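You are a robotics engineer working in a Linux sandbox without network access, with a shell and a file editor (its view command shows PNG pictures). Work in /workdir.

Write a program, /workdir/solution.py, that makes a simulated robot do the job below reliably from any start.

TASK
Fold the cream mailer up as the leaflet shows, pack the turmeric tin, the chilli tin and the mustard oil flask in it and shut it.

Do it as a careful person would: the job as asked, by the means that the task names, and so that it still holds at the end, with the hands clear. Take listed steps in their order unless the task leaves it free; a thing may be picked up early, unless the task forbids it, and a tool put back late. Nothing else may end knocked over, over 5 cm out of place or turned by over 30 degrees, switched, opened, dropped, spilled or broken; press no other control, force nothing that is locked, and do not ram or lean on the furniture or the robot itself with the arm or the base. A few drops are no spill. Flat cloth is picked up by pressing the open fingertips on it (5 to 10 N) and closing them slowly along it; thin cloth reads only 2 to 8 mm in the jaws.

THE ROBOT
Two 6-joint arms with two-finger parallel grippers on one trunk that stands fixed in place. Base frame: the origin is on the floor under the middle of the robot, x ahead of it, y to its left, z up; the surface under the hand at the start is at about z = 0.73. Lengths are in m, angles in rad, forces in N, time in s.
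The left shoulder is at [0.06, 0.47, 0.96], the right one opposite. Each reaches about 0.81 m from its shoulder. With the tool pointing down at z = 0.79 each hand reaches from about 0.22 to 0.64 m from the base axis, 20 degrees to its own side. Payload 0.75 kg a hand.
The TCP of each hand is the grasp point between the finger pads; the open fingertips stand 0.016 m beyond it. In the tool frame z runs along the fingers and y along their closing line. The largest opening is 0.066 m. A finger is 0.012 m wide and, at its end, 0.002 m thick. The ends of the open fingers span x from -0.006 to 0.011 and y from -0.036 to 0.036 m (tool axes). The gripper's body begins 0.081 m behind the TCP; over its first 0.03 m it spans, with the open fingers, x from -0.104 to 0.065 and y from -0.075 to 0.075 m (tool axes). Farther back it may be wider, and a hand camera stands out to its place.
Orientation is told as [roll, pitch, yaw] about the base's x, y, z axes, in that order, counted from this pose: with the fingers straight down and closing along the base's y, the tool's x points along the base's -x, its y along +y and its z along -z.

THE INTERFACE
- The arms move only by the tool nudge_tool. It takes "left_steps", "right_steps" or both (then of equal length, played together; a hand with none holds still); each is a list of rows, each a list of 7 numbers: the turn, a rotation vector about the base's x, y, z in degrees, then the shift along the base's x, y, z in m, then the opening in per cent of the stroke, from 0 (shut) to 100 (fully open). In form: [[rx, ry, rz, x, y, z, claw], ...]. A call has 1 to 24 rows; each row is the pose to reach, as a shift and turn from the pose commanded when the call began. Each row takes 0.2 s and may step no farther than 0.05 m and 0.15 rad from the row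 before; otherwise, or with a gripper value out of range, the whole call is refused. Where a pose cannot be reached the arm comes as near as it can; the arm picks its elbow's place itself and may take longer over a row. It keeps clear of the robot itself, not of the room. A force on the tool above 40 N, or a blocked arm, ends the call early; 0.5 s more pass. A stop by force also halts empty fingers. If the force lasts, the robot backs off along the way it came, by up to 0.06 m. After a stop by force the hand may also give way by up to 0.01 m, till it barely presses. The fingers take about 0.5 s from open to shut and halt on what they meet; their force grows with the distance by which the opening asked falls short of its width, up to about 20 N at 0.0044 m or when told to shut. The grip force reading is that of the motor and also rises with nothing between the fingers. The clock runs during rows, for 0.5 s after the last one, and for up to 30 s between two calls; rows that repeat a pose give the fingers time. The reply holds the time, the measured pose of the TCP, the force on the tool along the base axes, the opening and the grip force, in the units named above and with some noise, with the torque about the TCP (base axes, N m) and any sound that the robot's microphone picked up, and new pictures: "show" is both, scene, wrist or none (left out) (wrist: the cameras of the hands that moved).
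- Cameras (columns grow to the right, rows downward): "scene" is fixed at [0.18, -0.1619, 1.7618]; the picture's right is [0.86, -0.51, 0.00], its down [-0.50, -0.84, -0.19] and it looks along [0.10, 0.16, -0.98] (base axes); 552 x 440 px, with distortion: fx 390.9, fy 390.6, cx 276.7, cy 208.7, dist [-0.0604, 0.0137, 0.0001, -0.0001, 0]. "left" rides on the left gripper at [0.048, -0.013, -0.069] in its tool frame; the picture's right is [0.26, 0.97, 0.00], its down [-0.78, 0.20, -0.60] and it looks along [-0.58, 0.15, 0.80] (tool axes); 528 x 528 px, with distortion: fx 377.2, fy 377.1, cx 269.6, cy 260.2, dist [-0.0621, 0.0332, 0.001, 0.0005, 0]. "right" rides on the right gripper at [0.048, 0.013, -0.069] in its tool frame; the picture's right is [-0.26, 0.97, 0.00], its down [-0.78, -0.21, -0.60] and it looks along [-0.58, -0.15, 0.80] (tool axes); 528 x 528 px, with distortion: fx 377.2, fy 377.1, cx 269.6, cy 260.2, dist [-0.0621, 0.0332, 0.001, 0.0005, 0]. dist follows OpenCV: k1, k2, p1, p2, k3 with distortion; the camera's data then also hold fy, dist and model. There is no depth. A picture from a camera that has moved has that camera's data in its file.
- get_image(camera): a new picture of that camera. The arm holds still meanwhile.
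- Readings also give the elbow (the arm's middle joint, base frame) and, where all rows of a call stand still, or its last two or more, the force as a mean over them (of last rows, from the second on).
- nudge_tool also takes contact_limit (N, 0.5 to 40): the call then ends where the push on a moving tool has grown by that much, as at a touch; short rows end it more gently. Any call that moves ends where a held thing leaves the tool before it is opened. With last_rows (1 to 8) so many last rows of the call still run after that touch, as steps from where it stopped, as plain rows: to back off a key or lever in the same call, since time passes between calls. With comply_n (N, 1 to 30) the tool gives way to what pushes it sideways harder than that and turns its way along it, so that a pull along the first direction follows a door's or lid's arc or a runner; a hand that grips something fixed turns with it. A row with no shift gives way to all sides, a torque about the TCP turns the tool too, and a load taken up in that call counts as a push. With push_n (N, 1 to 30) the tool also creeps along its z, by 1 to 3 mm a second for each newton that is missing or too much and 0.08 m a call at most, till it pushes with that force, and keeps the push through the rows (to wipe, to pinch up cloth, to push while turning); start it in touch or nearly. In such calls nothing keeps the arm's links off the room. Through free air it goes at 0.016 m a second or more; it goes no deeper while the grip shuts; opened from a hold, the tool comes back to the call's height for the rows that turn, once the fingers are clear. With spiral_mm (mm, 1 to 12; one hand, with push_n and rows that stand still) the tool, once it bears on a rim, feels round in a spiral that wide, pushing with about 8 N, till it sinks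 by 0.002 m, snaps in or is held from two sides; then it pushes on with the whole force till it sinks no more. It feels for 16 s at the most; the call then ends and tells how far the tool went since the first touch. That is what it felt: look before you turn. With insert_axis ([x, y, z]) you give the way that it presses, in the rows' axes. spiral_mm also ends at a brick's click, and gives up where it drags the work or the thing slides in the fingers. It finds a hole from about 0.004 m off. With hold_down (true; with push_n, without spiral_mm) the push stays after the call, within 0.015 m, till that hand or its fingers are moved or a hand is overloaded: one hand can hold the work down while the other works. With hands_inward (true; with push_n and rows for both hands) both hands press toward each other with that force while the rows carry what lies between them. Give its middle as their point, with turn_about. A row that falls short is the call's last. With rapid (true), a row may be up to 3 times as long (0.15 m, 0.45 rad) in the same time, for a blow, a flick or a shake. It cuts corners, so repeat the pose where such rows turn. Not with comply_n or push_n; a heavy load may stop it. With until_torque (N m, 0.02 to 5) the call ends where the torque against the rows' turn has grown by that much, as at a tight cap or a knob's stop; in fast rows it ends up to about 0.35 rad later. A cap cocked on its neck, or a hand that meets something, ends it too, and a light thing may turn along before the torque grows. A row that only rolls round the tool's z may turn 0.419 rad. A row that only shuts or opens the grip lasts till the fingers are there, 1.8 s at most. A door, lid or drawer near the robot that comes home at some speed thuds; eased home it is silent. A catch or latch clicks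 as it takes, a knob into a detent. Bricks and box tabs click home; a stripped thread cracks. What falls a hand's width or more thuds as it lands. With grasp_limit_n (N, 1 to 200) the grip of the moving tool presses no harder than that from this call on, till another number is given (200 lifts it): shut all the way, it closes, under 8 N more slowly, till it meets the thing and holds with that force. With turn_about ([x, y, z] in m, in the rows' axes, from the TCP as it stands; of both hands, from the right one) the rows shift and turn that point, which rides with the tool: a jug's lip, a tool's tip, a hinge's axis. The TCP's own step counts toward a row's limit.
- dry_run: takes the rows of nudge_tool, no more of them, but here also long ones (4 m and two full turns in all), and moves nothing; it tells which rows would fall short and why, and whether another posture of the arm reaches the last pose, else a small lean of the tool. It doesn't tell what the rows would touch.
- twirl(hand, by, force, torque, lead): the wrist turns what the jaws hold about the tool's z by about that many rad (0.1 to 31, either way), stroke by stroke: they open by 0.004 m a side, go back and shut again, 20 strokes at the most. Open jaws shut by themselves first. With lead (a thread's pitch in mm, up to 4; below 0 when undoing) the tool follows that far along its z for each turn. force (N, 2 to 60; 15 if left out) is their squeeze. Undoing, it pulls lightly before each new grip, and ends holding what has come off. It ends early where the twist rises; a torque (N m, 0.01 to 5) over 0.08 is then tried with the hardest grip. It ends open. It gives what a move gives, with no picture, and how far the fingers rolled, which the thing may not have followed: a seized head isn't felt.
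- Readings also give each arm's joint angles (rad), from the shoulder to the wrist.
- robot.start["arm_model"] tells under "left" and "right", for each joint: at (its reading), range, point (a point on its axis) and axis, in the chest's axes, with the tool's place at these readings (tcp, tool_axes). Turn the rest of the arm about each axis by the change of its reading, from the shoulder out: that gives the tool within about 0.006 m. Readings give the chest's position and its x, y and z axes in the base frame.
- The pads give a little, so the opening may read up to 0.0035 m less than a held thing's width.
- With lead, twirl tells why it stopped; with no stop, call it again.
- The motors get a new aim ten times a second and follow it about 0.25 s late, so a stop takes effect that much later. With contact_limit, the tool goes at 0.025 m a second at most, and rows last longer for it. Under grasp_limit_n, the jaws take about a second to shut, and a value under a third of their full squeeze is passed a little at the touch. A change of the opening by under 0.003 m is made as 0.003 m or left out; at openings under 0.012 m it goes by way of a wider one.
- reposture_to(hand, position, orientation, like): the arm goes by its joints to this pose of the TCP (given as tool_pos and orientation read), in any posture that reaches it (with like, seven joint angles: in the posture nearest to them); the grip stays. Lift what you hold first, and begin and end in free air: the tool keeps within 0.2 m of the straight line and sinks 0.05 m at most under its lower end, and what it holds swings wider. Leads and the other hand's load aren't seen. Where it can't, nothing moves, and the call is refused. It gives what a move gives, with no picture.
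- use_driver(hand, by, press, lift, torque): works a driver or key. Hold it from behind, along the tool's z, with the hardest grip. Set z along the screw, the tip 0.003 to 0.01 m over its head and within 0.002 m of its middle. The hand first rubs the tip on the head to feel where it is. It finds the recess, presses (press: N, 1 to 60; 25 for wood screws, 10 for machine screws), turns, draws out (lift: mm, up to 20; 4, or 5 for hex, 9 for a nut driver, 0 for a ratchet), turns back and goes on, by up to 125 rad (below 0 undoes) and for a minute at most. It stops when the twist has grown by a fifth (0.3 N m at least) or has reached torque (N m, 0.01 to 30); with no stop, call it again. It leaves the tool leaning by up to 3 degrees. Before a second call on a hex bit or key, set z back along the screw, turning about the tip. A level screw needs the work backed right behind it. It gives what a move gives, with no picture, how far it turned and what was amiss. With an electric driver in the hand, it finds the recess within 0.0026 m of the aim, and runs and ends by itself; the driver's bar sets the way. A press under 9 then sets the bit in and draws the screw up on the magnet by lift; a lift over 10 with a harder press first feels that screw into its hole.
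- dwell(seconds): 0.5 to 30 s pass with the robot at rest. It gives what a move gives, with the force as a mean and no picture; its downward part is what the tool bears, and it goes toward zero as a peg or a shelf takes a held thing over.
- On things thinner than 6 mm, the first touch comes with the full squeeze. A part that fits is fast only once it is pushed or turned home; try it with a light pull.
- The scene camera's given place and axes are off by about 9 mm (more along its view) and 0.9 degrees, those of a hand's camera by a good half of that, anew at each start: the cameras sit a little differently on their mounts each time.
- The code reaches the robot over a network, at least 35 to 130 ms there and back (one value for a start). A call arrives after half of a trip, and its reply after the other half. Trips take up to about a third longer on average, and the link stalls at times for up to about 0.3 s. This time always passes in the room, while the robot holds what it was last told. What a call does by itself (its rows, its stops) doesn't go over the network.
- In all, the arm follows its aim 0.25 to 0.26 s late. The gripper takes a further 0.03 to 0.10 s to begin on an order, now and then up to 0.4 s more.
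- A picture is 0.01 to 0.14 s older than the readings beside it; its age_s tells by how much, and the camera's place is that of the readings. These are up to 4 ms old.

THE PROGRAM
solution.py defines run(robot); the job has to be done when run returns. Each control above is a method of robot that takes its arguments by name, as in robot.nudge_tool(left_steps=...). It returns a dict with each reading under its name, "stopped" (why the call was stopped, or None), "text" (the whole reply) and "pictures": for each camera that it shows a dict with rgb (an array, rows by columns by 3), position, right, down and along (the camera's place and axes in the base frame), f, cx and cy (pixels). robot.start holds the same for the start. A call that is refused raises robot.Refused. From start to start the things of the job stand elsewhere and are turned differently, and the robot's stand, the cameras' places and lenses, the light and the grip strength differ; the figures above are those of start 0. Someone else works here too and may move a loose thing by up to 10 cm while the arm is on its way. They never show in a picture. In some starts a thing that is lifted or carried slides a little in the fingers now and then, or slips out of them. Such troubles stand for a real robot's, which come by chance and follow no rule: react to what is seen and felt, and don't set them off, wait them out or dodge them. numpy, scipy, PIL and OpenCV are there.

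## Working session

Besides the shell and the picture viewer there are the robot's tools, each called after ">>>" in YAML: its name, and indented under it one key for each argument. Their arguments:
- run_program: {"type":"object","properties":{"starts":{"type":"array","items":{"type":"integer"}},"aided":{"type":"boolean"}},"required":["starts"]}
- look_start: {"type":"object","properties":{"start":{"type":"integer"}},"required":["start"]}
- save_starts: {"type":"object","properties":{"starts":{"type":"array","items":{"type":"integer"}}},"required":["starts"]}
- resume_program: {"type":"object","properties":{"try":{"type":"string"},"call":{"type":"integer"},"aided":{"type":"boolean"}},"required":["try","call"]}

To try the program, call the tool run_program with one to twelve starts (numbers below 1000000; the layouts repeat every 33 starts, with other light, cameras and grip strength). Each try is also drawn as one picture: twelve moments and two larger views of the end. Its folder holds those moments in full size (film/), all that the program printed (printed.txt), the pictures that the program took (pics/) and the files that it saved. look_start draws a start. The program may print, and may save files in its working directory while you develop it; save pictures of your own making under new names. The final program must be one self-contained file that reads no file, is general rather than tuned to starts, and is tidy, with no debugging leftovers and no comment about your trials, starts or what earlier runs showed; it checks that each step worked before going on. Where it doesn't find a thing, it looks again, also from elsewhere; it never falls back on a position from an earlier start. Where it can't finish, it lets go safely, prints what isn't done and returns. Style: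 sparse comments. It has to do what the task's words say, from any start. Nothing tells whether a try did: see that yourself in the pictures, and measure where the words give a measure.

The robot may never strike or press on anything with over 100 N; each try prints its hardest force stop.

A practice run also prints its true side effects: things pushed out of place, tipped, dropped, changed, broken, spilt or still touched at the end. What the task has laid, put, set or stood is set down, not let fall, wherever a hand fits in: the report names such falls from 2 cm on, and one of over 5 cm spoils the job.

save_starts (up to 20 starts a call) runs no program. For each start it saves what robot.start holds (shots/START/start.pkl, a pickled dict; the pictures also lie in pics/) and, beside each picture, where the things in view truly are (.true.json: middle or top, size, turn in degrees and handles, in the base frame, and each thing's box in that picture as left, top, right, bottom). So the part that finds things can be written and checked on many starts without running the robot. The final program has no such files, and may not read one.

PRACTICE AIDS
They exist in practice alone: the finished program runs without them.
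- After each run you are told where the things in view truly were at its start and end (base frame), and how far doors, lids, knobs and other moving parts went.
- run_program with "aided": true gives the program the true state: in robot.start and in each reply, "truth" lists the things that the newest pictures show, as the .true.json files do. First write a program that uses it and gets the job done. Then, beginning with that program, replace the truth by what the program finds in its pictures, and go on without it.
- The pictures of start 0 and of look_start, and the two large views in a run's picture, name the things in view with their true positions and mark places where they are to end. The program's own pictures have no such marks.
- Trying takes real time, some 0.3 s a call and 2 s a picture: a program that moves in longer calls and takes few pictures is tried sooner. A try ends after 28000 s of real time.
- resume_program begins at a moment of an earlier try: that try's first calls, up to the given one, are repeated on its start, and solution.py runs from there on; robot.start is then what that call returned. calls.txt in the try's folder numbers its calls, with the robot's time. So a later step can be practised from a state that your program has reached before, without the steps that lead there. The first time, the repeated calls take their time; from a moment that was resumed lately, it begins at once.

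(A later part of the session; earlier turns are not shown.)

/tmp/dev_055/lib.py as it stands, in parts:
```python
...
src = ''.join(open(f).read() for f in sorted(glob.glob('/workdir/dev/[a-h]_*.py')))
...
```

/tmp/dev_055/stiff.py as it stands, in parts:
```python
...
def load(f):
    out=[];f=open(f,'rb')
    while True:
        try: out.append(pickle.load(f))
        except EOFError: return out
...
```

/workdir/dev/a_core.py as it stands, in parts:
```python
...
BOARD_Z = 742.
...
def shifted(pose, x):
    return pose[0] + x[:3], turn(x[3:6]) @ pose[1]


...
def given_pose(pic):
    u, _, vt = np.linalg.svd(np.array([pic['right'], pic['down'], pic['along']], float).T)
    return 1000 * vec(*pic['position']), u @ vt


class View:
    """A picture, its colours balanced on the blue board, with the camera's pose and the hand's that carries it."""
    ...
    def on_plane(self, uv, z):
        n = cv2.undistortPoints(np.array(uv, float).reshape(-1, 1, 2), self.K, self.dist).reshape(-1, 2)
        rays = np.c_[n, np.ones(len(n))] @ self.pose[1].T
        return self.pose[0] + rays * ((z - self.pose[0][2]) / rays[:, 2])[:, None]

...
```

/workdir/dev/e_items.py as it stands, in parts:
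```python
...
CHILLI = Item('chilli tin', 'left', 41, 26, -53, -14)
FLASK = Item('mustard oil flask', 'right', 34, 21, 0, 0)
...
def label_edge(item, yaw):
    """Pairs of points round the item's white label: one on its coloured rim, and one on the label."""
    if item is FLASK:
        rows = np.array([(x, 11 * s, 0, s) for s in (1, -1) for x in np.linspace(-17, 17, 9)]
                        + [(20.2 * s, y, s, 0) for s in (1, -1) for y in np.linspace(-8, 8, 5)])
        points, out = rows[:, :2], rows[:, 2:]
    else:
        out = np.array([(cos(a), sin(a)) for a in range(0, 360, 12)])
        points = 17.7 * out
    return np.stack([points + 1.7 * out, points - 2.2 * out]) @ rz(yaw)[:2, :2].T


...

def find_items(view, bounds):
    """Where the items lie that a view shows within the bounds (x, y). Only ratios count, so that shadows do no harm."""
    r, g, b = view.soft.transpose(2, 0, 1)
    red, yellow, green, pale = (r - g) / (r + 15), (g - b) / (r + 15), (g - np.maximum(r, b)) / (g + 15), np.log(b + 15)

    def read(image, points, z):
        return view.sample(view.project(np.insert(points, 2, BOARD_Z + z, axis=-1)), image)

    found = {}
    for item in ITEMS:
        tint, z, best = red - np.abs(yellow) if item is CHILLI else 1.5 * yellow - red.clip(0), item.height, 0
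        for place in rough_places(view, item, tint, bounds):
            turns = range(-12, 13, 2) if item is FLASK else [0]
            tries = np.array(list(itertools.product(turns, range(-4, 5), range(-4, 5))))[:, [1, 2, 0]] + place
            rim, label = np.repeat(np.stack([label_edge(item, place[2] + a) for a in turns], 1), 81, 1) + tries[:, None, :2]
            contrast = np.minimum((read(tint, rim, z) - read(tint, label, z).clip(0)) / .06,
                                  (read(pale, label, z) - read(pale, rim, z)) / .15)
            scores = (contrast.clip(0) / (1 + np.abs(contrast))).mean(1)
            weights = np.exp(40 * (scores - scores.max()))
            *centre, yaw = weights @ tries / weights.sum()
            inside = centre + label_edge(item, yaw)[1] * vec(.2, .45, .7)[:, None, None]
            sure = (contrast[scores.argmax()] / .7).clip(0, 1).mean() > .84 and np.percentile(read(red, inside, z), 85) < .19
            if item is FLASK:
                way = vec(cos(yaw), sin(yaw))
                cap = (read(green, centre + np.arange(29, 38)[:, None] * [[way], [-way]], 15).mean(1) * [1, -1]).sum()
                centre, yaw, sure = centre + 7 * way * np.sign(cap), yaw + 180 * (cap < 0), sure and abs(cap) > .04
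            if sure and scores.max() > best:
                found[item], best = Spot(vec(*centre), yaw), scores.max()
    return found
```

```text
truly, parts that move: cream mailer left inner wall turns from 90 (shut) to 0 (open) degrees: -0 at the start, -0 to 106.7 on the way, 83.5 at the end; cream mailer left wall top turns from 90 (shut) to 0 (open) degrees: -0 at the start, -1.3 to 103.1 on the way, 95.7 at the end; cream mailer left front ear turns from 90 (shut) to 0 (open) degrees: -0 at the start, -25.4 to 161.5 on the way, 89.4 at the end; cream mailer left outer wall turns from 90 (shut) to 0 (open) degrees: 0 at the start, -1.4 to 90.5 on the way, 89.5 at the end; cream mailer right outer wall turns from 90 (shut) to 0 (open) degrees: 0 at the start, 0 to 90.7 on the way, 89.5 at the end; cream mailer right front ear turns from 90 (shut) to 0 (open) degrees: -0 at the start, -25.4 to 162.6 on the way, 89.4 at the end; cream mailer right wall top turns from 90 (shut) to 0 (open) degrees: -0 at the start, -0 to 98 on the way, 95.9 at the end; cream mailer left back ear turns from 90 (shut) to 0 (open) degrees: 0 at the start, -6.7 to 165 on the way, 89.5 at the end
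The mailer is folded, packed and shut.

start 358: the program ran to its end; ended at 789 s after 343 calls; force stops 0; side effects: none; picture: runs/074_start358/film.png
truly, at the start (base frame, m): cream mailer middle [0.348, -0.07, 0.743], turned -90.0 degrees; turmeric tin middle [0.299, 0.2, 0.755], turned 178.0 degrees; cream mailer inside top [0.352, -0.07, 0.744], turned -90.0 degrees; chilli tin middle [0.465, 0.185, 0.755], turned -154.0 degrees; mustard oil flask middle [0.32, -0.296, 0.752], turned 10.0 degrees; cream mailer right back ear middle [0.423, -0.18, 0.743], turned to 0.0 degrees (shut 90.0, open 0.0); cream mailer right outer wall middle [0.348, -0.187, 0.743], turned to 0.0 degrees (shut 90.0, open 0.0); cream mailer right wall top middle [0.348, -0.215, 0.743], turned to -0.0 degrees (shut 90.0, open 0.0); cream mailer back wall middle [0.425, -0.07, 0.743], turned to -0.0 degrees (shut 90.0, open 0.0); cream mailer left wall top middle [0.348, 0.075, 0.743], turned to -0.0 degrees (shut 90.0, open 0.0); cream mailer left inner wall middle [0.348, 0.103, 0.743], turned to -0.0 degrees (shut 90.0, open 0.0); blue styling board middle [0.413, -0.07, 0.736], turned -90.0 degrees; cream mailer right inner wall middle [0.348, -0.243, 0.743], turned to -0.0 degrees (shut 90.0, open 0.0); cream mailer left outer wall middle [0.348, 0.047, 0.743], turned to 0.0 degrees (shut 90.0, open 0.0); cream mailer right lid wing middle [0.502, -0.172, 0.743], turned to 0.0 degrees (shut 90.0, open 0.0); cream mailer right front ear middle [0.273, -0.18, 0.743], turned to -0.0 degrees (shut 90.0, open 0.0)
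truly, at the end (base frame, m): cream mailer left wall top middle [0.339, 0.069, 0.795], turned to 96.3 degrees (shut 90.0, open 0.0); cream mailer right wall top middle [0.347, -0.108, 0.795], turned to 97.0 degrees (shut 90.0, open 0.0); cream mailer left outer wall middle [0.339, 0.071, 0.769], turned to 89.5 degrees (shut 90.0, open 0.0); cream mailer right outer wall middle [0.347, -0.111, 0.769], turned to 89.5 degrees (shut 90.0, open 0.0); cream mailer right lid wing middle [0.346, -0.101, 0.774], turned to 92.7 degrees (shut 90.0, open 0.0); cream mailer left lid wing middle [0.339, 0.062, 0.774], turned to 93.4 degrees (shut 90.0, open 0.0); cream mailer left inner wall middle [0.339, 0.066, 0.769], turned to 82.9 degrees (shut 90.0, open 0.0); cream mailer right inner wall middle [0.347, -0.105, 0.769], turned to 82.1 degrees (shut 90.0, open 0.0); cream mailer lid middle [0.343, -0.02, 0.793], turned to 90.6 degrees (shut 90.0, open 0.0); blue styling board middle [0.413, -0.07, 0.736], turned -90.0 degrees; cream mailer tuck flap middle [0.294, -0.022, 0.768], turned to 88.9 degrees (shut 90.0, open 0.0); cream mailer front wall middle [0.292, -0.022, 0.769], turned to 89.0 degrees (shut 90.0, open 0.0); cream mailer back wall middle [0.393, -0.017, 0.769], turned to 91.5 degrees (shut 90.0, open 0.0); red towel middle [0.571, 0.428, 0.755], its own corners [[0.664, 0.356, 0.731], [0.557, 0.448, 0.731], [0.521, 0.362, 0.731], [0.652, 0.472, 0.731]], 21% lying open; mailer leaflet middle [0.748, -0.126, 0.863], turned -97.0 degrees
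truly, parts that move: cream mailer right back ear turns from 90 (shut) to 0 (open) degrees: 0 at the start, -1.1 to 167.5 on the way, 89.5 at the end; cream mailer right outer wall turns from 90 (shut) to 0 (open) degrees: 0 at the start, 0 to 90.7 on the way, 89.5 at the end; cream mailer right wall top turns from 90 (shut) to 0 (open) degrees: -0 at the start, -0 to 97.6 on the way, 97 at the end; cream mailer back wall turns from 90 (shut) to 0 (open) degrees: -0 at the start, -0 to 143.4 on the way, 91.5 at the end; cream mailer left wall top turns from 90 (shut) to 0 (open) degrees: -0 at the start, -1.4 to 103 on the way, 96.3 at the end; cream mailer left inner wall turns from 90 (shut) to 0 (open) degrees: -0 at the start, -0.3 to 106.2 on the way, 82.9 at the end; cream mailer right inner wall turns from 90 (shut) to 0 (open) degrees: -0 at the start, -0 to 107.5 on the way, 82.1 at the end; cream mailer left outer wall turns from 90 (shut) to 0 (open) degrees: 0 at the start, -1.4 to 90.5 on the way, 89.5 at the end
pack the chilli tin: the chilli tin is not where it was
pack the chilli tin: the chilli tin is not where it was
The mailer is folded, packed and shut.
```

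```bash
cd /workdir; ls runs/074_start358 runs/074_start358/pics | head -90; tail -5 runs/074_start358/calls.txt
```

```text
runs/074_start358:
calls.txt
film
film.png
pics
printed.txt
solution.py

runs/074_start358/pics:
000_left.json
000_left.png
000_right.json
000_right.png
000_scene.json
000_scene.png
003_scene.json
003_scene.png
005_left.json
005_left.png
008_left.json
008_left.png
010_left.json
010_left.png
013_left.json
013_left.png
015_left.json
015_left.png
018_left.json
018_left.png
020_left.json
020_left.png
024_right.json
024_right.png
027_right.json
027_right.png
029_right.json
029_right.png
032_right.json
032_right.png
034_right.json
034_right.png
037_right.json
037_right.png
039_right.json
039_right.png
043_left.json
043_left.png
044_right.json
044_right.png
045_scene.json
045_scene.png
051_right.json
051_right.png
053_right.json
053_right.png
066_left.json
066_left.png
067_right.json
067_right.png
068_scene.json
068_scene.png
084_left.json
084_left.png
085_right.json
085_right.png
086_scene.json
086_scene.png
107_left.json
107_left.png
108_right.json
108_right.png
109_scene.json
109_scene.png
125_left.json
125_left.png
126_right.json
126_right.png
127_scene.json
127_scene.png
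143_left.json
143_left.png
144_right.json
144_right.png
145_scene.json
145_scene.png
165_left.json
165_left.png
166_right.json
166_right.png
167_scene.json
339 788.3 s nudge_tool
340 789.3 s nudge_tool
341 789.3 s get_image
342 789.4 s get_image
343 789.5 s get_image
```

View /workdir/runs/074_start358/film.png

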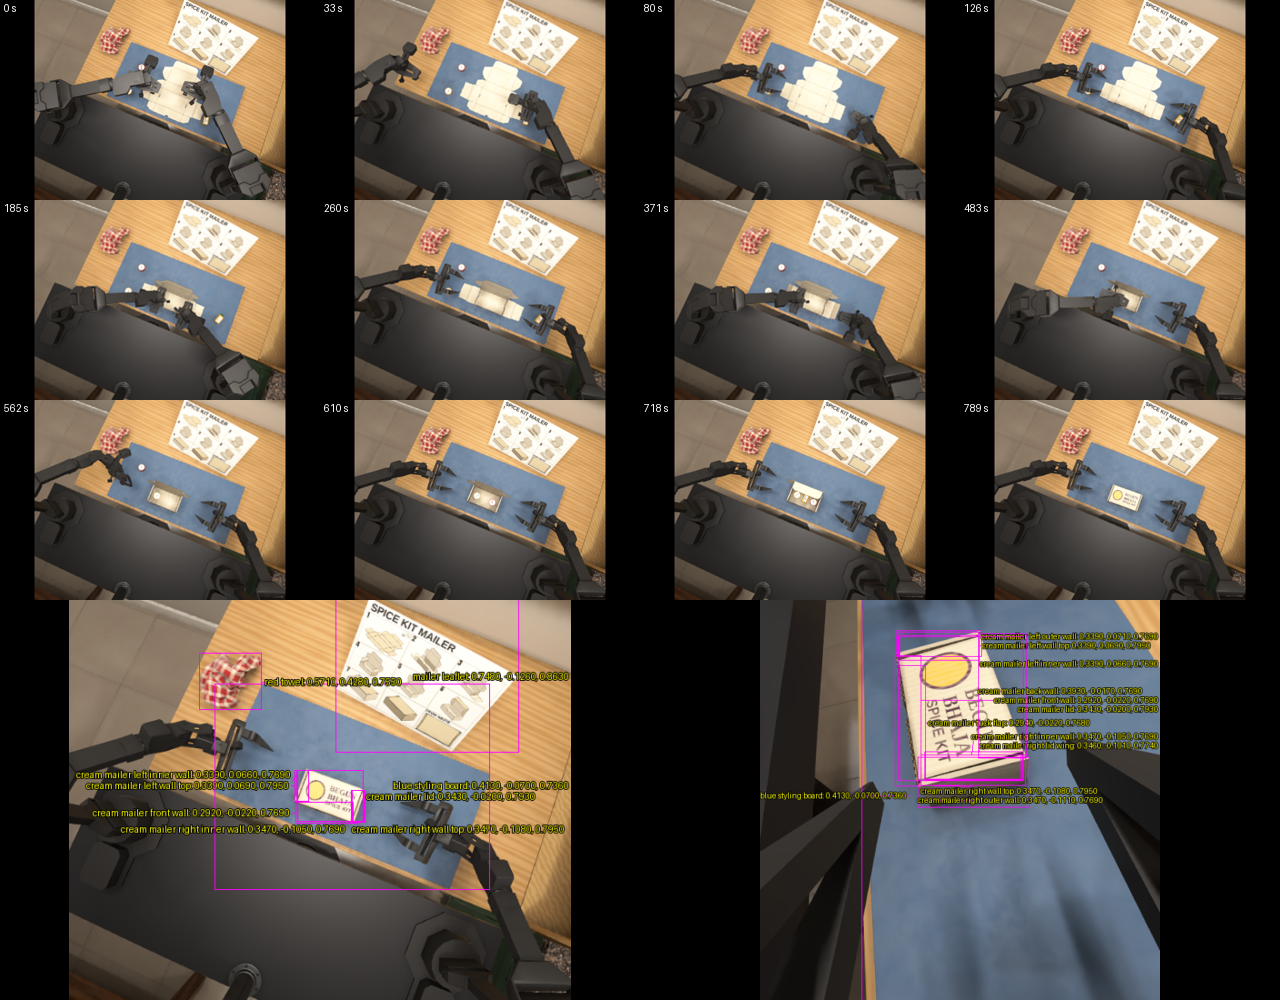

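```bash
cd /workdir; cat > dev/ends.py <<'E'
import sys,glob,json,numpy as np,cv2
tiles=[]
for d in sorted(glob.glob(f'/workdir/runs/{sys.argv[1]}_*')):
    sc=sorted(glob.glob(d+'/pics/*_scene.png'),key=lambda f:int(f.split('/')[-1].split('_')[0]))
    row=[]
    for f in (sc[-2],sc[-1]):
        j=json.load(open(f[:-4]+'.json')) if 'position' in json.load(open(f[:-4]+'.json')) else None
        j=j or json.load(open(sc[0][:-4]+'.json'))
        X=np.array([.338,-.015,.77])-j['position']; z=X@j['along']; u=j['cx']+j['f']*(X@j['right'])/z; v=j['cy']+j['f']*(X@j['down'])/z
        im=cv2.getRectSubPix(cv2.imread(f),(110,100),(float(u),float(v))); row.append(cv2.resize(im,None,fx=2.2,fy=2.2,interpolation=cv2.INTER_CUBIC))
    t=np.hstack(row); cv2.putText(t,d.split('start')[1],(4,18),0,.6,(0,0,255),2); tiles.append(t)
while len(tiles)%3: tiles.append(tiles[0]*0)
cv2.imwrite('/tmp/ends.png',np.vstack([np.hstack(tiles[i:i+3]) for i in range(0,len(tiles),3)]))
E
python3 dev/ends.py 074
```

```text
(no output)
```

View /tmp/ends.png

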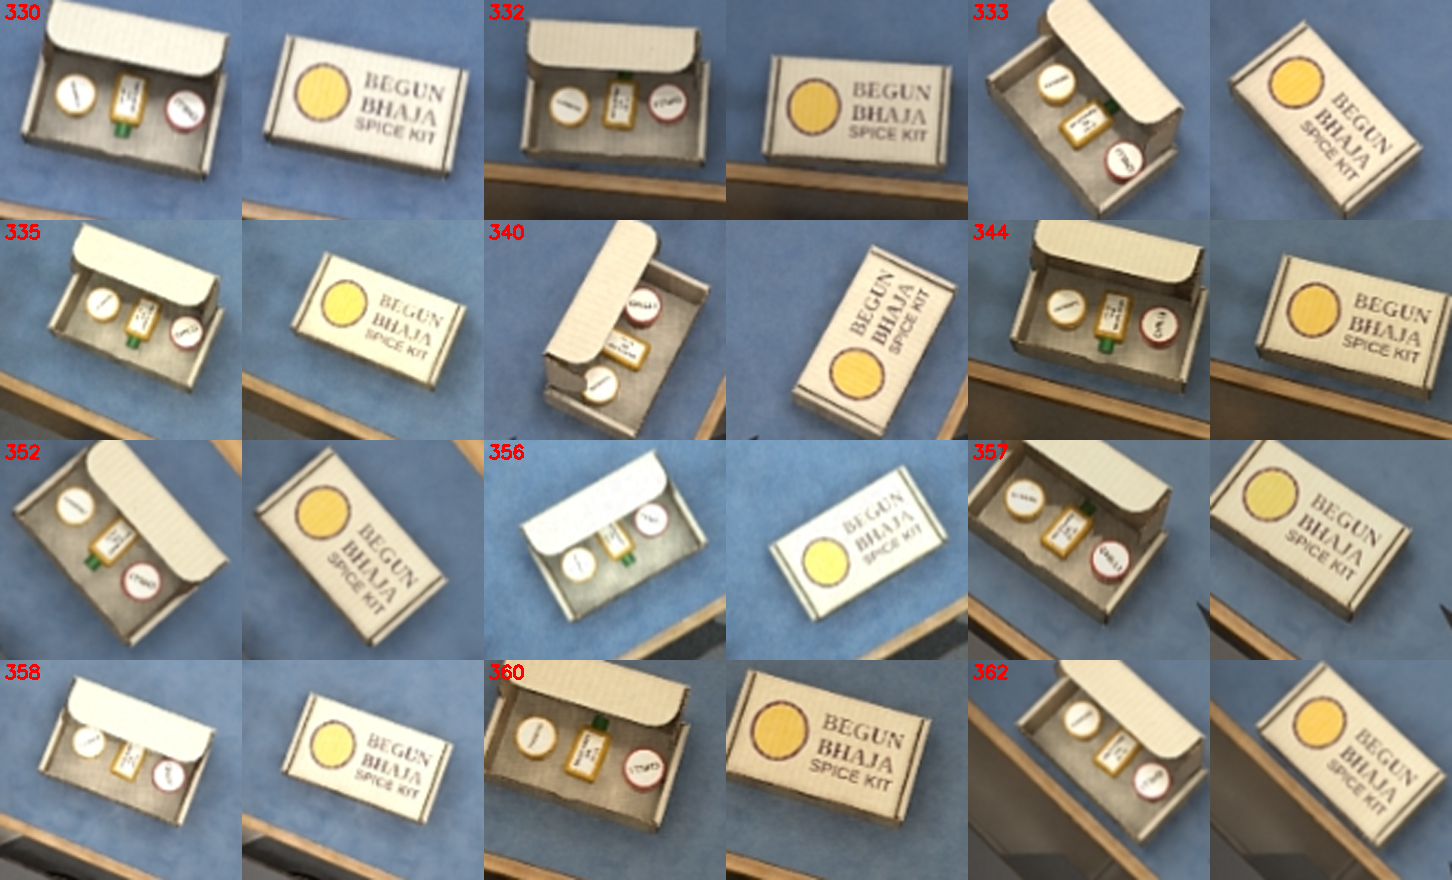

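```bash
cd /workdir; cp solution.py dev/good_074.py; ls runs/074_start358/pics | grep png | awk -F_ '$1>195 && $1<275' | tr '\n' ' '; echo; for s in 204 214 216 219; do echo == $s; grep -E "^(STEP|SEEN)" runs/073_start$s/printed.txt | tail -22 | cut -c1-170; done
```

```text
208_left.png 209_right.png 210_scene.png 226_left.png 227_right.png 228_scene.png 235_left.png 236_right.png 237_scene.png 241_left.png 243_left.png 254_left.png 255_right.png 256_scene.png 260_left.png 262_left.png 269_left.png 270_right.png 271_scene.png 
== 204
STEP raise the right side
SEEN[141] t312 343,-15,-0.4 (339,-15,0,tilt0) FW85 BW84 LFE89/90 LBE94/95 LOW31/27 LWT7/35 LIW27/4 RFE89 RBE97 ROW29/28 RWT27/36 RIW10/4 t:141,252 c:248,271 m:105,-283
STEP roll the right side
SEEN[162] t361 341,-13,0.3 (337,-13,0,tilt0) LFE89/90 LBE95/95 LOW31/26 LWT7/35 LIW26/4 t:146,248 c:253,266 m:103,-287
STEP roll the left side
SEEN[183] t410 340,-15,-0.2 (337,-14,0,tilt0) LFE88 LBE94 LOW88/90 LWT95/86 LIW83/93 t:144,251 c:252,270 m:106,-285
STEP roll the left side
SEEN[201] t452 339,-16,-1.1 (336,-15,-1,tilt0) t:141,254 c:248,275 m:111,-282
STEP pack the turmeric tin
SEEN[219] t497 339,-16,-1.1 (336,-15,-1,tilt0) t:-3,50 c:248,275 m:111,-282
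STEP pack the chilli tin
SEEN[238] t543 339,-16,-1.1 (336,-15,-1,tilt0) t:-3,50 c:-2,-52 m:111,-282
STEP pack the mustard oil flask
SEEN[256] t585 339,-16,-1.1 (336,-15,-1,tilt0) t:-3,50 c:-2,-52 m:-2,-2
STEP fold the tuck flap
SEEN[270] t619 338,-14,-0.9 (335,-13,-1,tilt0) TF81/81 LWT90/97 LIW90/83 t:-3,50 c:-2,-52 m:-2,-2
STEP fold the right wing
SEEN[283] t651 338,-14,-1.4 (335,-12,-2,tilt0) TF80/81 LWT90/96 LIW90/84 RLW91/93 t:2,50 c:2,-53 m:6,-3
STEP fold the left wing
SEEN[296] t684 340,-14,-1.2 (336,-13,-1,tilt0) TF80/81 LLW91/94 LWT90/96 LIW90/84 RLW92/93 RWT90/87 t:4,50 c:8,-52 m:4,-2
STEP shut the lid
SEEN[313] t724 339,-12,-0.7 (336,-12,-1,tilt0) L92/91 TF71/89 LLW91/93 LWT90/96 LIW90/84 RLW92/93 RWT90/87 t:5,48 c:8,-54 m:5,-4
== 214
STEP raise the left side
SEEN[125] t269 341,-16,-0.0 (335,-18,0,tilt0) FW85 BW82 LFE90/90 LBE95/95 LOW25/22 LWT11/40 LIW33/6 RFE91/91 RBE98/98 t:19,248 c:233,181 m:16,-246/9,-248
STEP raise the right side
SEEN[145] t316 340,-15,0.1 (335,-17,0,tilt0) FW85 BW82 LFE90/90 LBE95/95 LOW24/22 LWT11/40 LIW33/6 RFE91 RBE98 ROW32/28 RWT29/35 RIW5/5 t:20,247 c:234,179 m:15,-247/9,-24
STEP roll the right side
SEEN[165] t364 338,-13,1.1 (332,-15,1,tilt0) LFE90/90 LBE95/95 LOW24/22 LWT12/40 LIW33/6 t:26,245 c:240,173 m:14,-250/7,-251
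STEP roll the left side
SEEN[185] t412 336,-15,0.2 (330,-16,0,tilt0) t:24,248 c:238,179 m:20,-248/13,-249
STEP pack the turmeric tin
SEEN[202] t453 336,-14,0.2 (330,-16,0,tilt0) t:-2,49 c:238,178 m:19,-248/13,-250
STEP pack the chilli tin
SEEN[221] t501 336,-14,0.2 (330,-16,0,tilt0) t:-2,49 c:1,-53 m:20,-248/13,-250
STEP pack the mustard oil flask
SEEN[238] t541 336,-14,0.2 (330,-16,0,tilt0) t:-2,49 c:1,-53/-5,-53 m:-2,-2
STEP fold the tuck flap
SEEN[252] t576 336,-12,0.5 (330,-14,0,tilt0) TF81/82 LWT90/97 LIW90/82 t:-2,49 c:1,-53/-5,-53 m:-2,-3
STEP fold the right wing
SEEN[265] t607 335,-10,0.5 (329,-12,0,tilt0) TF81/82 LWT90/97 LIW90/82 RLW92/92 t:3,49 c:6,-54 m:7,-4
STEP fold the left wing
SEEN[278] t640 336,-11,0.7 (329,-13,0,tilt0) TF80/82 LLW91/93 LWT90/97 LIW90/82 RLW91/92 t:6,49 c:13,-53 m:16,-1/9,-3
STEP shut the lid
SEEN[295] t678 334,-17,2.0 (329,-18,2,tilt0) L92/91 TF120/89 LLW91/93 LWT90/97 LIW90/82 RLW91/92 RWT90/96 RIW90/84 t:9,54 c:15,-48 m:18,4/7,-3
== 216
STEP raise the left side
SEEN[120] t261 337,-18,-0.9 (342,-18,-1,tilt0) FW85 BW83 LFE90/91 LBE94/94 LOW29/27 LWT5/36 LIW35/6 RFE90/91 RBE94/94 t:96,280 c:212,271 m:49,-294
STEP raise the right side
SEEN[140] t307 337,-17,-0.9 (341,-17,-1,tilt0) FW85 BW82 LFE90/91 LBE94 LLW4/1 LOW28/27 LWT6/36 LIW36/6 RFE91 RBE94/94 ROW33/27 RWT15/37 RIW15/3 t:97,279 c:213,270 m:49,-
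STEP roll the right side
SEEN[159] t352 335,-16,-0.5 (339,-15,0,tilt0) LFE90/91 LBE94 LOW26/26 LWT7/36 LIW38/6 t:101,276 c:216,267 m:50,-297
STEP roll the left side
SEEN[177] t397 332,-18,-1.7 (337,-17,-2,tilt0) t:98,280 c:214,274 m:58,-294
STEP pack the turmeric tin
SEEN[194] t441 333,-18,-1.7 (337,-17,-2,tilt0) t:0,49 c:213,274 m:58,-294
STEP pack the chilli tin
SEEN[212] t486 332,-19,-1.5 (336,-18,-1,tilt0) t:0,49 c:-1,-53 m:57,-293
STEP pack the mustard oil flask
SEEN[230] t528 332,-19,-1.5 (336,-18,-1,tilt0) t:0,48 c:-1,-53 m:-2,-2
STEP fold the tuck flap
SEEN[244] t563 331,-16,-1.0 (335,-16,-1,tilt0) TF80/80 LWT90/97 LIW90/83 t:-0,49 c:-1,-53 m:-2,-2
STEP fold the right wing
SEEN[257] t595 332,-15,-0.8 (336,-15,-1,tilt0) TF79/80 LWT90/96 LIW90/83 RLW91/91 t:4,48 c:2,-54 m:9,-5
STEP fold the left wing
SEEN[270] t627 330,-17,-0.5 (334,-16,0,tilt0) TF79/80 LLW91/93 LWT90/96 LIW90/83 RLW90/91 t:7,49 c:9,-52 m:14,-2
STEP shut the lid
SEEN[287] t666 332,-16,0.5 (337,-16,1,tilt0) L92/91 TF135/89 LLW91/93 LWT90/96 LIW90/83 RLW90/91 t:6,48 c:6,-53/14,-50 m:12,-3
== 219
STEP roll the right side
SEEN[178] t401 336,-112,-0.3 (339,-110,0,tilt0) LFE89/89 LBE95/95 LOW33/28 LWT0/35 LIW32/4 t:55,336 c:131,238 m:120,-251
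STEP roll the left side
SEEN[199] t451 334,-113,-1.8 (337,-112,-2,tilt0) LFE88/89 LBE95 LOW88/90 LWT84/86 LIW94/93 t:48,339 c:127,243 m:129,-246
STEP roll the left side
SEEN[217] t494 331,-115,-3.5 (334,-114,-3,tilt0) t:41,343 c:122,249 m:139,-240
STEP move the tray
SEEN[226] t512 339,-20,0.2 (342,-19,0,tilt0) t:53,246 c:129,145 m:114,-343
STEP pack the turmeric tin
SEEN[243] t553 340,-20,0.2 (342,-19,0,tilt0) t:-3,50 c:129,145 m:114,-343
STEP pack the chilli tin
SEEN[263] t608 340,-20,0.2 (342,-19,0,tilt0) t:-3,50 c:-1,-52 m:114,-343
STEP pack the mustard oil flask
SEEN[283] t659 340,-20,0.2 (342,-19,0,tilt0) t:-3,50 c:-1,-54 m:-2,-3
STEP fold the tuck flap
SEEN[297] t694 339,-19,0.6 (341,-17,1,tilt0) TF80/81 LWT90/97 LIW90/83 t:-3,50 c:-1,-54 m:-2,-2
STEP fold the right wing
SEEN[310] t726 339,-18,0.1 (341,-16,0,tilt0) TF80/81 LWT90/96 LIW90/84 RLW91/93 t:2,49 c:1,-55 m:1,-3
STEP fold the left wing
SEEN[323] t759 337,-18,0.8 (340,-16,1,tilt0) TF79/80 LLW91/93 LWT90/96 LIW90/84 RLW91/93 t:6,49 c:5,-55 m:6,-2
STEP shut the lid
SEEN[340] t799 333,-16,0.2 (336,-15,0,tilt0) L92/91 TF95/89 LLW91/93 LWT90/96 LIW90/84 RLW93/93 t:10,47 c:10,-57 m:11,-4
```

```bash
cd /workdir/runs/074_start358; ls pics | grep png | awk -F_ '$1>165 && $1<245' | tr '\n' ' '; cd pics; python3 - <<'E'
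import cv2,glob,numpy as np
fs=[f for f in sorted(glob.glob('*.png')) if 184<int(f[:3])<245 and 'right' not in f]
ims=[]
for f in fs:
    im=cv2.imread(f); im=cv2.resize(im,(440,400)); cv2.putText(im,f,(4,18),0,.6,(0,0,255),2); ims.append(im)
while len(ims)%4: ims.append(ims[0]*0)
cv2.imwrite('/tmp/m.png',np.vstack([np.hstack(ims[i:i+4]) for i in range(0,len(ims),4)]))
E
```

```text
166_right.png 167_scene.png 187_left.png 188_right.png 189_scene.png 208_left.png 209_right.png 210_scene.png 226_left.png 227_right.png 228_scene.png 235_left.png 236_right.png 237_scene.png 241_left.png 243_left.png 
```

View /tmp/m.png

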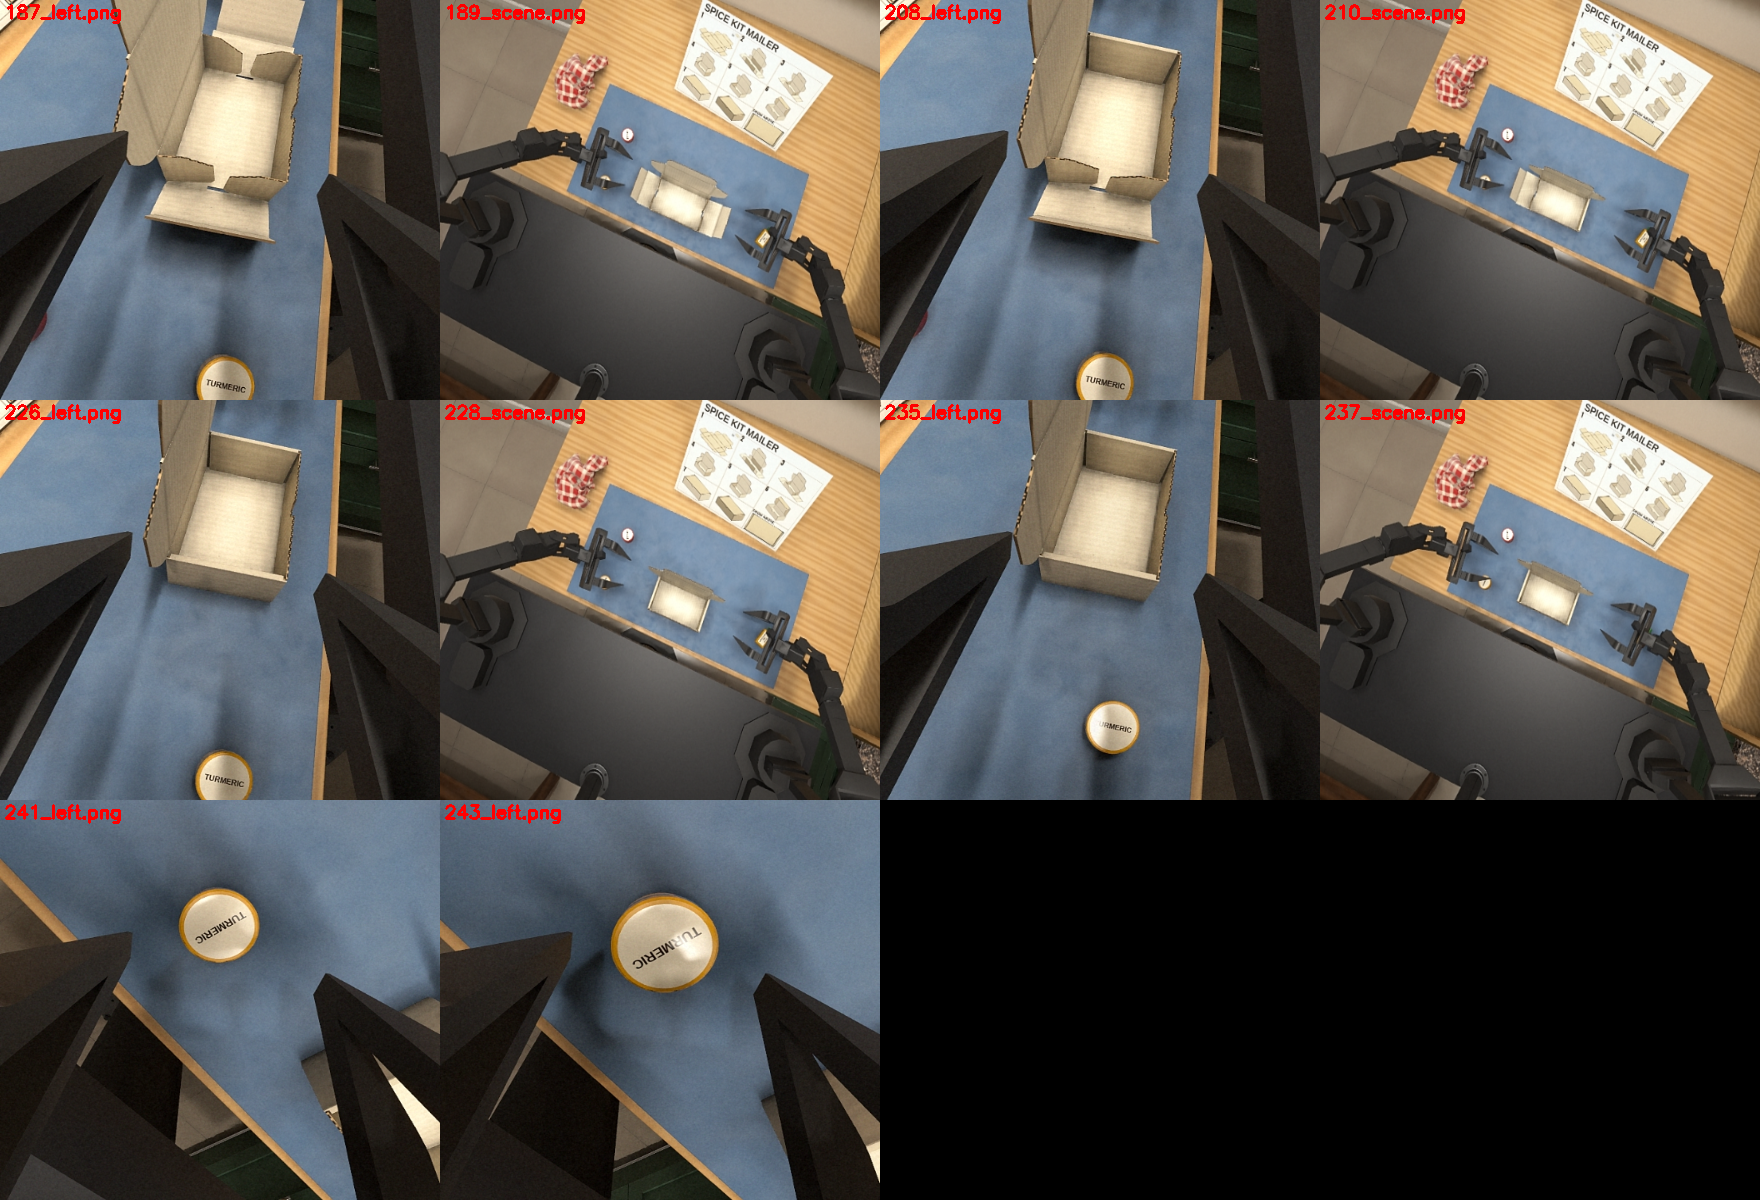

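```bash
cd /workdir/runs/074_start358; cd pics; python3 - <<'E'
import cv2,glob,numpy as np
fs=[f for f in sorted(glob.glob('*.png')) if 255<int(f[:3])<290 and 'right' not in f]
print(fs)
ims=[]
for f in fs:
    im=cv2.imread(f); im=cv2.resize(im,(330,300)); cv2.putText(im,f,(4,18),0,.6,(0,0,255),2); ims.append(im)
while len(ims)%4: ims.append(ims[0]*0)
cv2.imwrite('/tmp/m.png',np.vstack([np.hstack(ims[i:i+4]) for i in range(0,len(ims),4)]))
E
```

```text
['256_scene.png', '260_left.png', '262_left.png', '269_left.png', '271_scene.png', '275_left.png', '277_left.png', '284_left.png', '286_scene.png']
```

View /tmp/m.png

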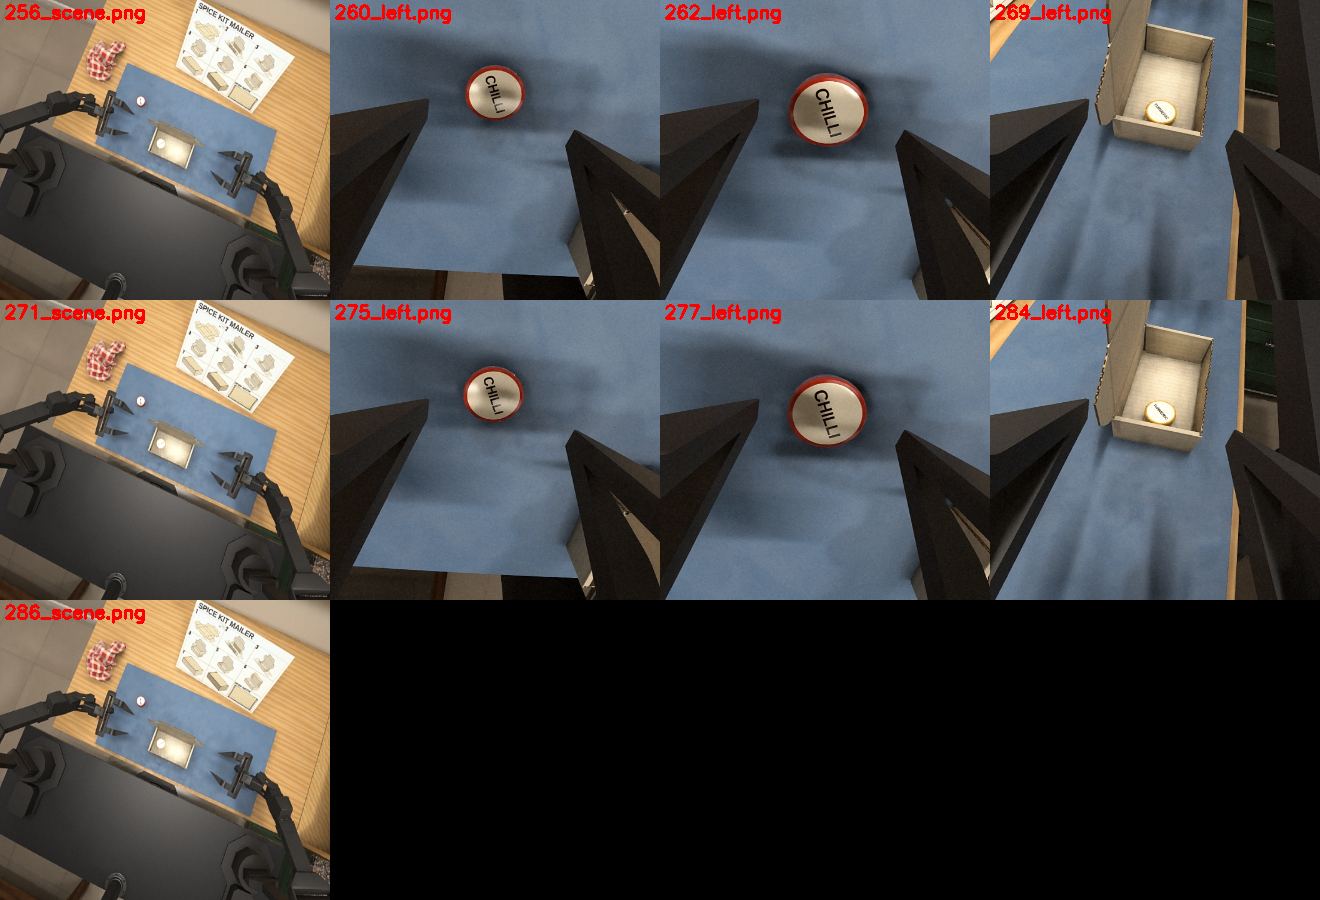

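```bash
cd /workdir; cat dev/lib.py | head -60; cat dev/it.py | head -60; cat runs/074_start358/pics/262_left.json
```

```text
import sys, glob, pickle
src = ''.join(open(f).read() for f in sorted(glob.glob('/workdir/dev/[a-h]_*.py')))
exec(src)
np.set_printoptions(precision=2, suppress=True, linewidth=170)
def load_view(f):
    d = pickle.load(open(f, 'rb'))
    v = View(dict(rgb=d['rgb'], f=d['K'][0, 0], fy=d['K'][1, 1], cx=d['K'][0, 2], cy=d['K'][1, 2], dist=d['dist']), d['pose'])
    v.d = d; v.hand = None if d['cam'] == 'scene' else Pose(*d['hands'][d['cam']])
    return v
# item detection over logged views: python3 dev/it.py 'PATTERN' [-v]
for f in ('lib','sets','vt'): exec(open(f'/workdir/dev/{f}.py').read())
def cases(pattern):
    for r in sorted(glob.glob('/workdir/runs/'+pattern)):
        if not os.path.exists(r+'/ck_37.pkl'): continue
        place=pickle.load(open(r+'/ck_37.pkl','rb'))[1]['place']
        for f in sorted(glob.glob(r+'/views/*.pkl')):
            if int(os.path.basename(f)[:3])>=35: yield f,place
if __name__=='__main__':
  st=Counter(); errs=[]; miss=[]; T=0
  for f,place in cases(sys.argv[1]):
    v=load_view(f); t0=time.time(); got=find_items(v,((180,place[0]+290),(place[1]-520,place[1]+520))); T+=time.time()-t0; kind='scene' if v.hand is None else 'hand'; st['n']+=1
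    for it in ITEMS:
        t=v.d['truth'].get(it.name); g=got.get(it)
        if t is None:
            if g: st[kind,'unlisted']+=1; print('UNLISTED',f[14:],it.name,g)
            continue
        c=1000*vec(*t['centre']); uv=v.project(c+[0,0,12]); 
        if g is None:
            if v.inside(uv,45): st[kind,'miss']+=1; miss.append((f,it,uv))
            continue
        e=np.linalg.norm(g.centre-c[:2]); errs.append(e); st[kind,'ok']+=1
        if e>14: print('FAR',f[14:],it.name,e.round(1),g)
        if it is FLASK and abs((g.yaw-t['yaw']+180)%360-180)>8: print('YAW',f[14:],g,t['yaw'])
  print(dict(st),np.percentile(errs,[50,90,99]).round(1),'time',T/st['n'])
  ims=[]
  for f,it,uv in miss[::max(1,len(miss)//60+1)]:
    v=load_view(f); r=20 if v.hand is None else 90
    im=cv2.resize(cv2.getRectSubPix(v.rgb,(2*r,2*r),tuple(map(float,uv))),(150,150)); cv2.putText(im,f[15:17]+f[23:-4].replace('/views','')[:9]+it.name[0],(1,10),0,.38,(255,255,0)); ims.append(im)
  while len(ims)%10 or not ims: ims.append(np.zeros((150,150,3),np.uint8))
  save(*[np.hstack(ims[i:i+10]) for i in range(0,len(ims),10)])
{"position": [0.4953, 0.2056, 0.8786], "right": [0.2261, -0.9712, 0.0747], "down": [-0.8684, -0.1663, 0.4672], "along": [-0.4413, -0.1705, -0.8811], "f": 377.2, "cx": 269.6, "cy": 260.2, "fy": 377.1, "dist": [-0.0621, 0.0332, 0.001, 0.0005, 0], "model": "radial", "age_s": 0.04}
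```

```bash
cd /workdir; cat > /tmp/fi.py <<'E'
exec(open('/workdir/dev/lib.py').read())
import json
def pv(f):
    j=json.load(open(f[:-4]+'.json')); j['rgb']=cv2.imread(f)[...,::-1]
    return View(j,given_pose(j))
s=src[src.index('def find_items'):]; s=s[:s.index('\n\n\n')]
s=s.replace("            if item is FLASK:\n                way","            if DBG and scores.max()>.3: print('   ',item.name,np.round(centre),round(scores.max(),2),'ring',(contrast[scores.argmax()] / .7).clip(0, 1).mean().round(2),'red',np.percentile(read(red, inside, z), 85).round(3))\n            if item is FLASK:\n                way")
exec(s); DBG=1
if __name__=='__main__':
  for f in sys.argv[1:]:
    v=pv(f); c=v.on_plane([[270,200]],BOARD_Z+26)[0,:2]; print(f); print(find_items(v,np.c_[c-150,c+150]))
E
python3 /tmp/fi.py runs/074_start358/pics/{260,262,275,277,290,292}_left.png 2>&1 | cut -c1-200; for s in 356 357 362; do ls runs/074_start$s/pics | grep png | awk -F_ '$1>185 && $1<300' | tr '\n' ' '; echo; done
```

```text
runs/074_start358/pics/260_left.png
    chilli tin [457. 187.] 0.88 ring 1.0 red 0.132
{Item(name='chilli tin', hand='left', width=41, height=26, slot=-53, roll=-14): Spot(centre=array([456.9 , 187.27]), yaw=np.float64(0.0))}
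runs/074_start358/pics/262_left.png
    chilli tin [460. 189.] 0.87 ring 1.0 red 0.161
{Item(name='chilli tin', hand='left', width=41, height=26, slot=-53, roll=-14): Spot(centre=array([460.34, 188.83]), yaw=np.float64(0.0))}
runs/074_start358/pics/275_left.png
    chilli tin [457. 187.] 0.87 ring 1.0 red 0.118
{Item(name='chilli tin', hand='left', width=41, height=26, slot=-53, roll=-14): Spot(centre=array([457.27, 187.23]), yaw=np.float64(0.0))}
runs/074_start358/pics/277_left.png
    chilli tin [460. 189.] 0.84 ring 1.0 red 0.162
{Item(name='chilli tin', hand='left', width=41, height=26, slot=-53, roll=-14): Spot(centre=array([460.49, 188.81]), yaw=np.float64(0.0))}
runs/074_start358/pics/290_left.png
    chilli tin [457. 187.] 0.88 ring 1.0 red 0.142
{Item(name='chilli tin', hand='left', width=41, height=26, slot=-53, roll=-14): Spot(centre=array([457.1 , 187.16]), yaw=np.float64(0.0))}
runs/074_start358/pics/292_left.png
    chilli tin [461. 189.] 0.81 ring 1.0 red 0.175
{Item(name='chilli tin', hand='left', width=41, height=26, slot=-53, roll=-14): Spot(centre=array([460.6 , 188.91]), yaw=np.float64(0.0))}
195_left.png 196_right.png 197_scene.png 217_left.png 218_right.png 219_scene.png 226_left.png 227_right.png 228_scene.png 232_left.png 234_left.png 244_left.png 245_right.png 246_scene.png 250_left.png 252_left.png 259_left.png 260_right.png 261_scene.png 265_left.png 267_left.png 278_left.png 279_right.png 280_scene.png 285_right.png 287_right.png 298_left.png 299_right.png 
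191_left.png 192_right.png 193_scene.png 213_left.png 214_right.png 215_scene.png 231_left.png 233_right.png 234_scene.png 250_left.png 251_right.png 252_scene.png 256_left.png 258_left.png 268_left.png 269_right.png 270_scene.png 275_left.png 277_left.png 284_left.png 285_right.png 286_scene.png 290_left.png 292_left.png 
202_left.png 203_right.png 204_scene.png 222_left.png 223_right.png 224_scene.png 245_left.png 246_right.png 247_scene.png 251_left.png 253_left.png 264_left.png 265_right.png 266_scene.png 271_left.png 273_left.png 284_left.png 285_right.png 286_scene.png 291_right.png 293_right.png 
```

```bash
cd /workdir; cat > /tmp/fj.py <<'E'
exec(open('/tmp/fi.py').read().split("if __name__")[0])
import io
rng=np.random.default_rng(0)
for f in sys.argv[1:]:
    v=pv(f); p0=v.pose; it=FLASK if 'right' in f else CHILLI; miss=0; out=[]
    for k in range(20):
        v.pose=shifted(p0,np.r_[rng.normal(0,4,3),rng.normal(0,2,3)])
        c=v.on_plane([[270,200]],BOARD_Z+26)[0,:2]+rng.normal(0,3,2)
        b=io.StringIO()
        with contextlib.redirect_stdout(b): g=find_items(v,np.c_[c-150,c+150])
        if it not in g: miss+=1; out.append(b.getvalue().strip().replace('\n',' | '))
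    print(f,'miss',miss,out[:3])
E
python3 /tmp/fj.py runs/074_start358/pics/{260,262,275,277,290,292}_left.png runs/074_start356/pics/{250,252}_left.png runs/074_start357/pics/{275,277}_left.png runs/074_start362/pics/{291,293}_right.png 2>&1 | cut -c1-330
python3 - <<'E'
import cv2,numpy as np
fs=['356/pics/250_left','356/pics/252_left','357/pics/275_left','357/pics/277_left','362/pics/291_right','362/pics/293_right']
ims=[]
for f in fs:
    im=cv2.resize(cv2.imread(f'/workdir/runs/074_start{f}.png'),(300,300)); cv2.putText(im,f,(4,18),0,.6,(0,0,255),2); ims.append(im)
cv2.imwrite('/tmp/m.png',np.vstack([np.hstack(ims[::2]),np.hstack(ims[1::2])]))
E
```

```text
runs/074_start358/pics/260_left.png miss 2 ['', '']
runs/074_start358/pics/262_left.png miss 11 ['', '', '']
runs/074_start358/pics/275_left.png miss 1 ['']
runs/074_start358/pics/277_left.png miss 9 ['chilli tin [466. 198.] 0.56 ring 0.73 red 0.136', 'chilli tin [466. 191.] 0.65 ring 0.83 red 0.164', 'chilli tin [456. 193.] 0.61 ring 0.76 red 0.152']
runs/074_start358/pics/290_left.png miss 1 ['chilli tin [467. 205.] 0.49 ring 0.6 red 0.127']
runs/074_start358/pics/292_left.png miss 5 ['', 'chilli tin [469. 185.] 0.88 ring 1.0 red 0.194', '']
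runs/074_start356/pics/250_left.png miss 4 ['chilli tin [557. 257.] 0.55 ring 0.77 red 0.101', 'chilli tin [565. 239.] 0.5 ring 0.58 red 0.097', 'chilli tin [559. 274.] 0.45 ring 0.54 red 0.091']
runs/074_start356/pics/252_left.png miss 13 ['chilli tin [494. 269.] 0.47 ring 0.53 red 0.093', 'chilli tin [500. 255.] 0.6 ring 0.74 red 0.075', 'chilli tin [494. 265.] 0.61 ring 0.78 red 0.084']
runs/074_start357/pics/275_left.png miss 1 ['chilli tin [496. 156.] 0.52 ring 0.72 red 0.138']
runs/074_start357/pics/277_left.png miss 20 ['', '', '']
runs/074_start362/pics/291_right.png miss 0 []
runs/074_start362/pics/293_right.png miss 20 ['mustard oil flask [ 536. -311.] 0.54 ring 0.69 red 0.058', 'mustard oil flask [ 561. -309.] 0.53 ring 0.67 red 0.049 |     mustard oil flask [ 573. -304.] 0.42 ring 0.58 red 0.055', 'turmeric tin [ 548. -312.] 0.38 ring 0.49 red 0.046 |     mustard oil flask [ 548. -311.] 0.55 ring 
```

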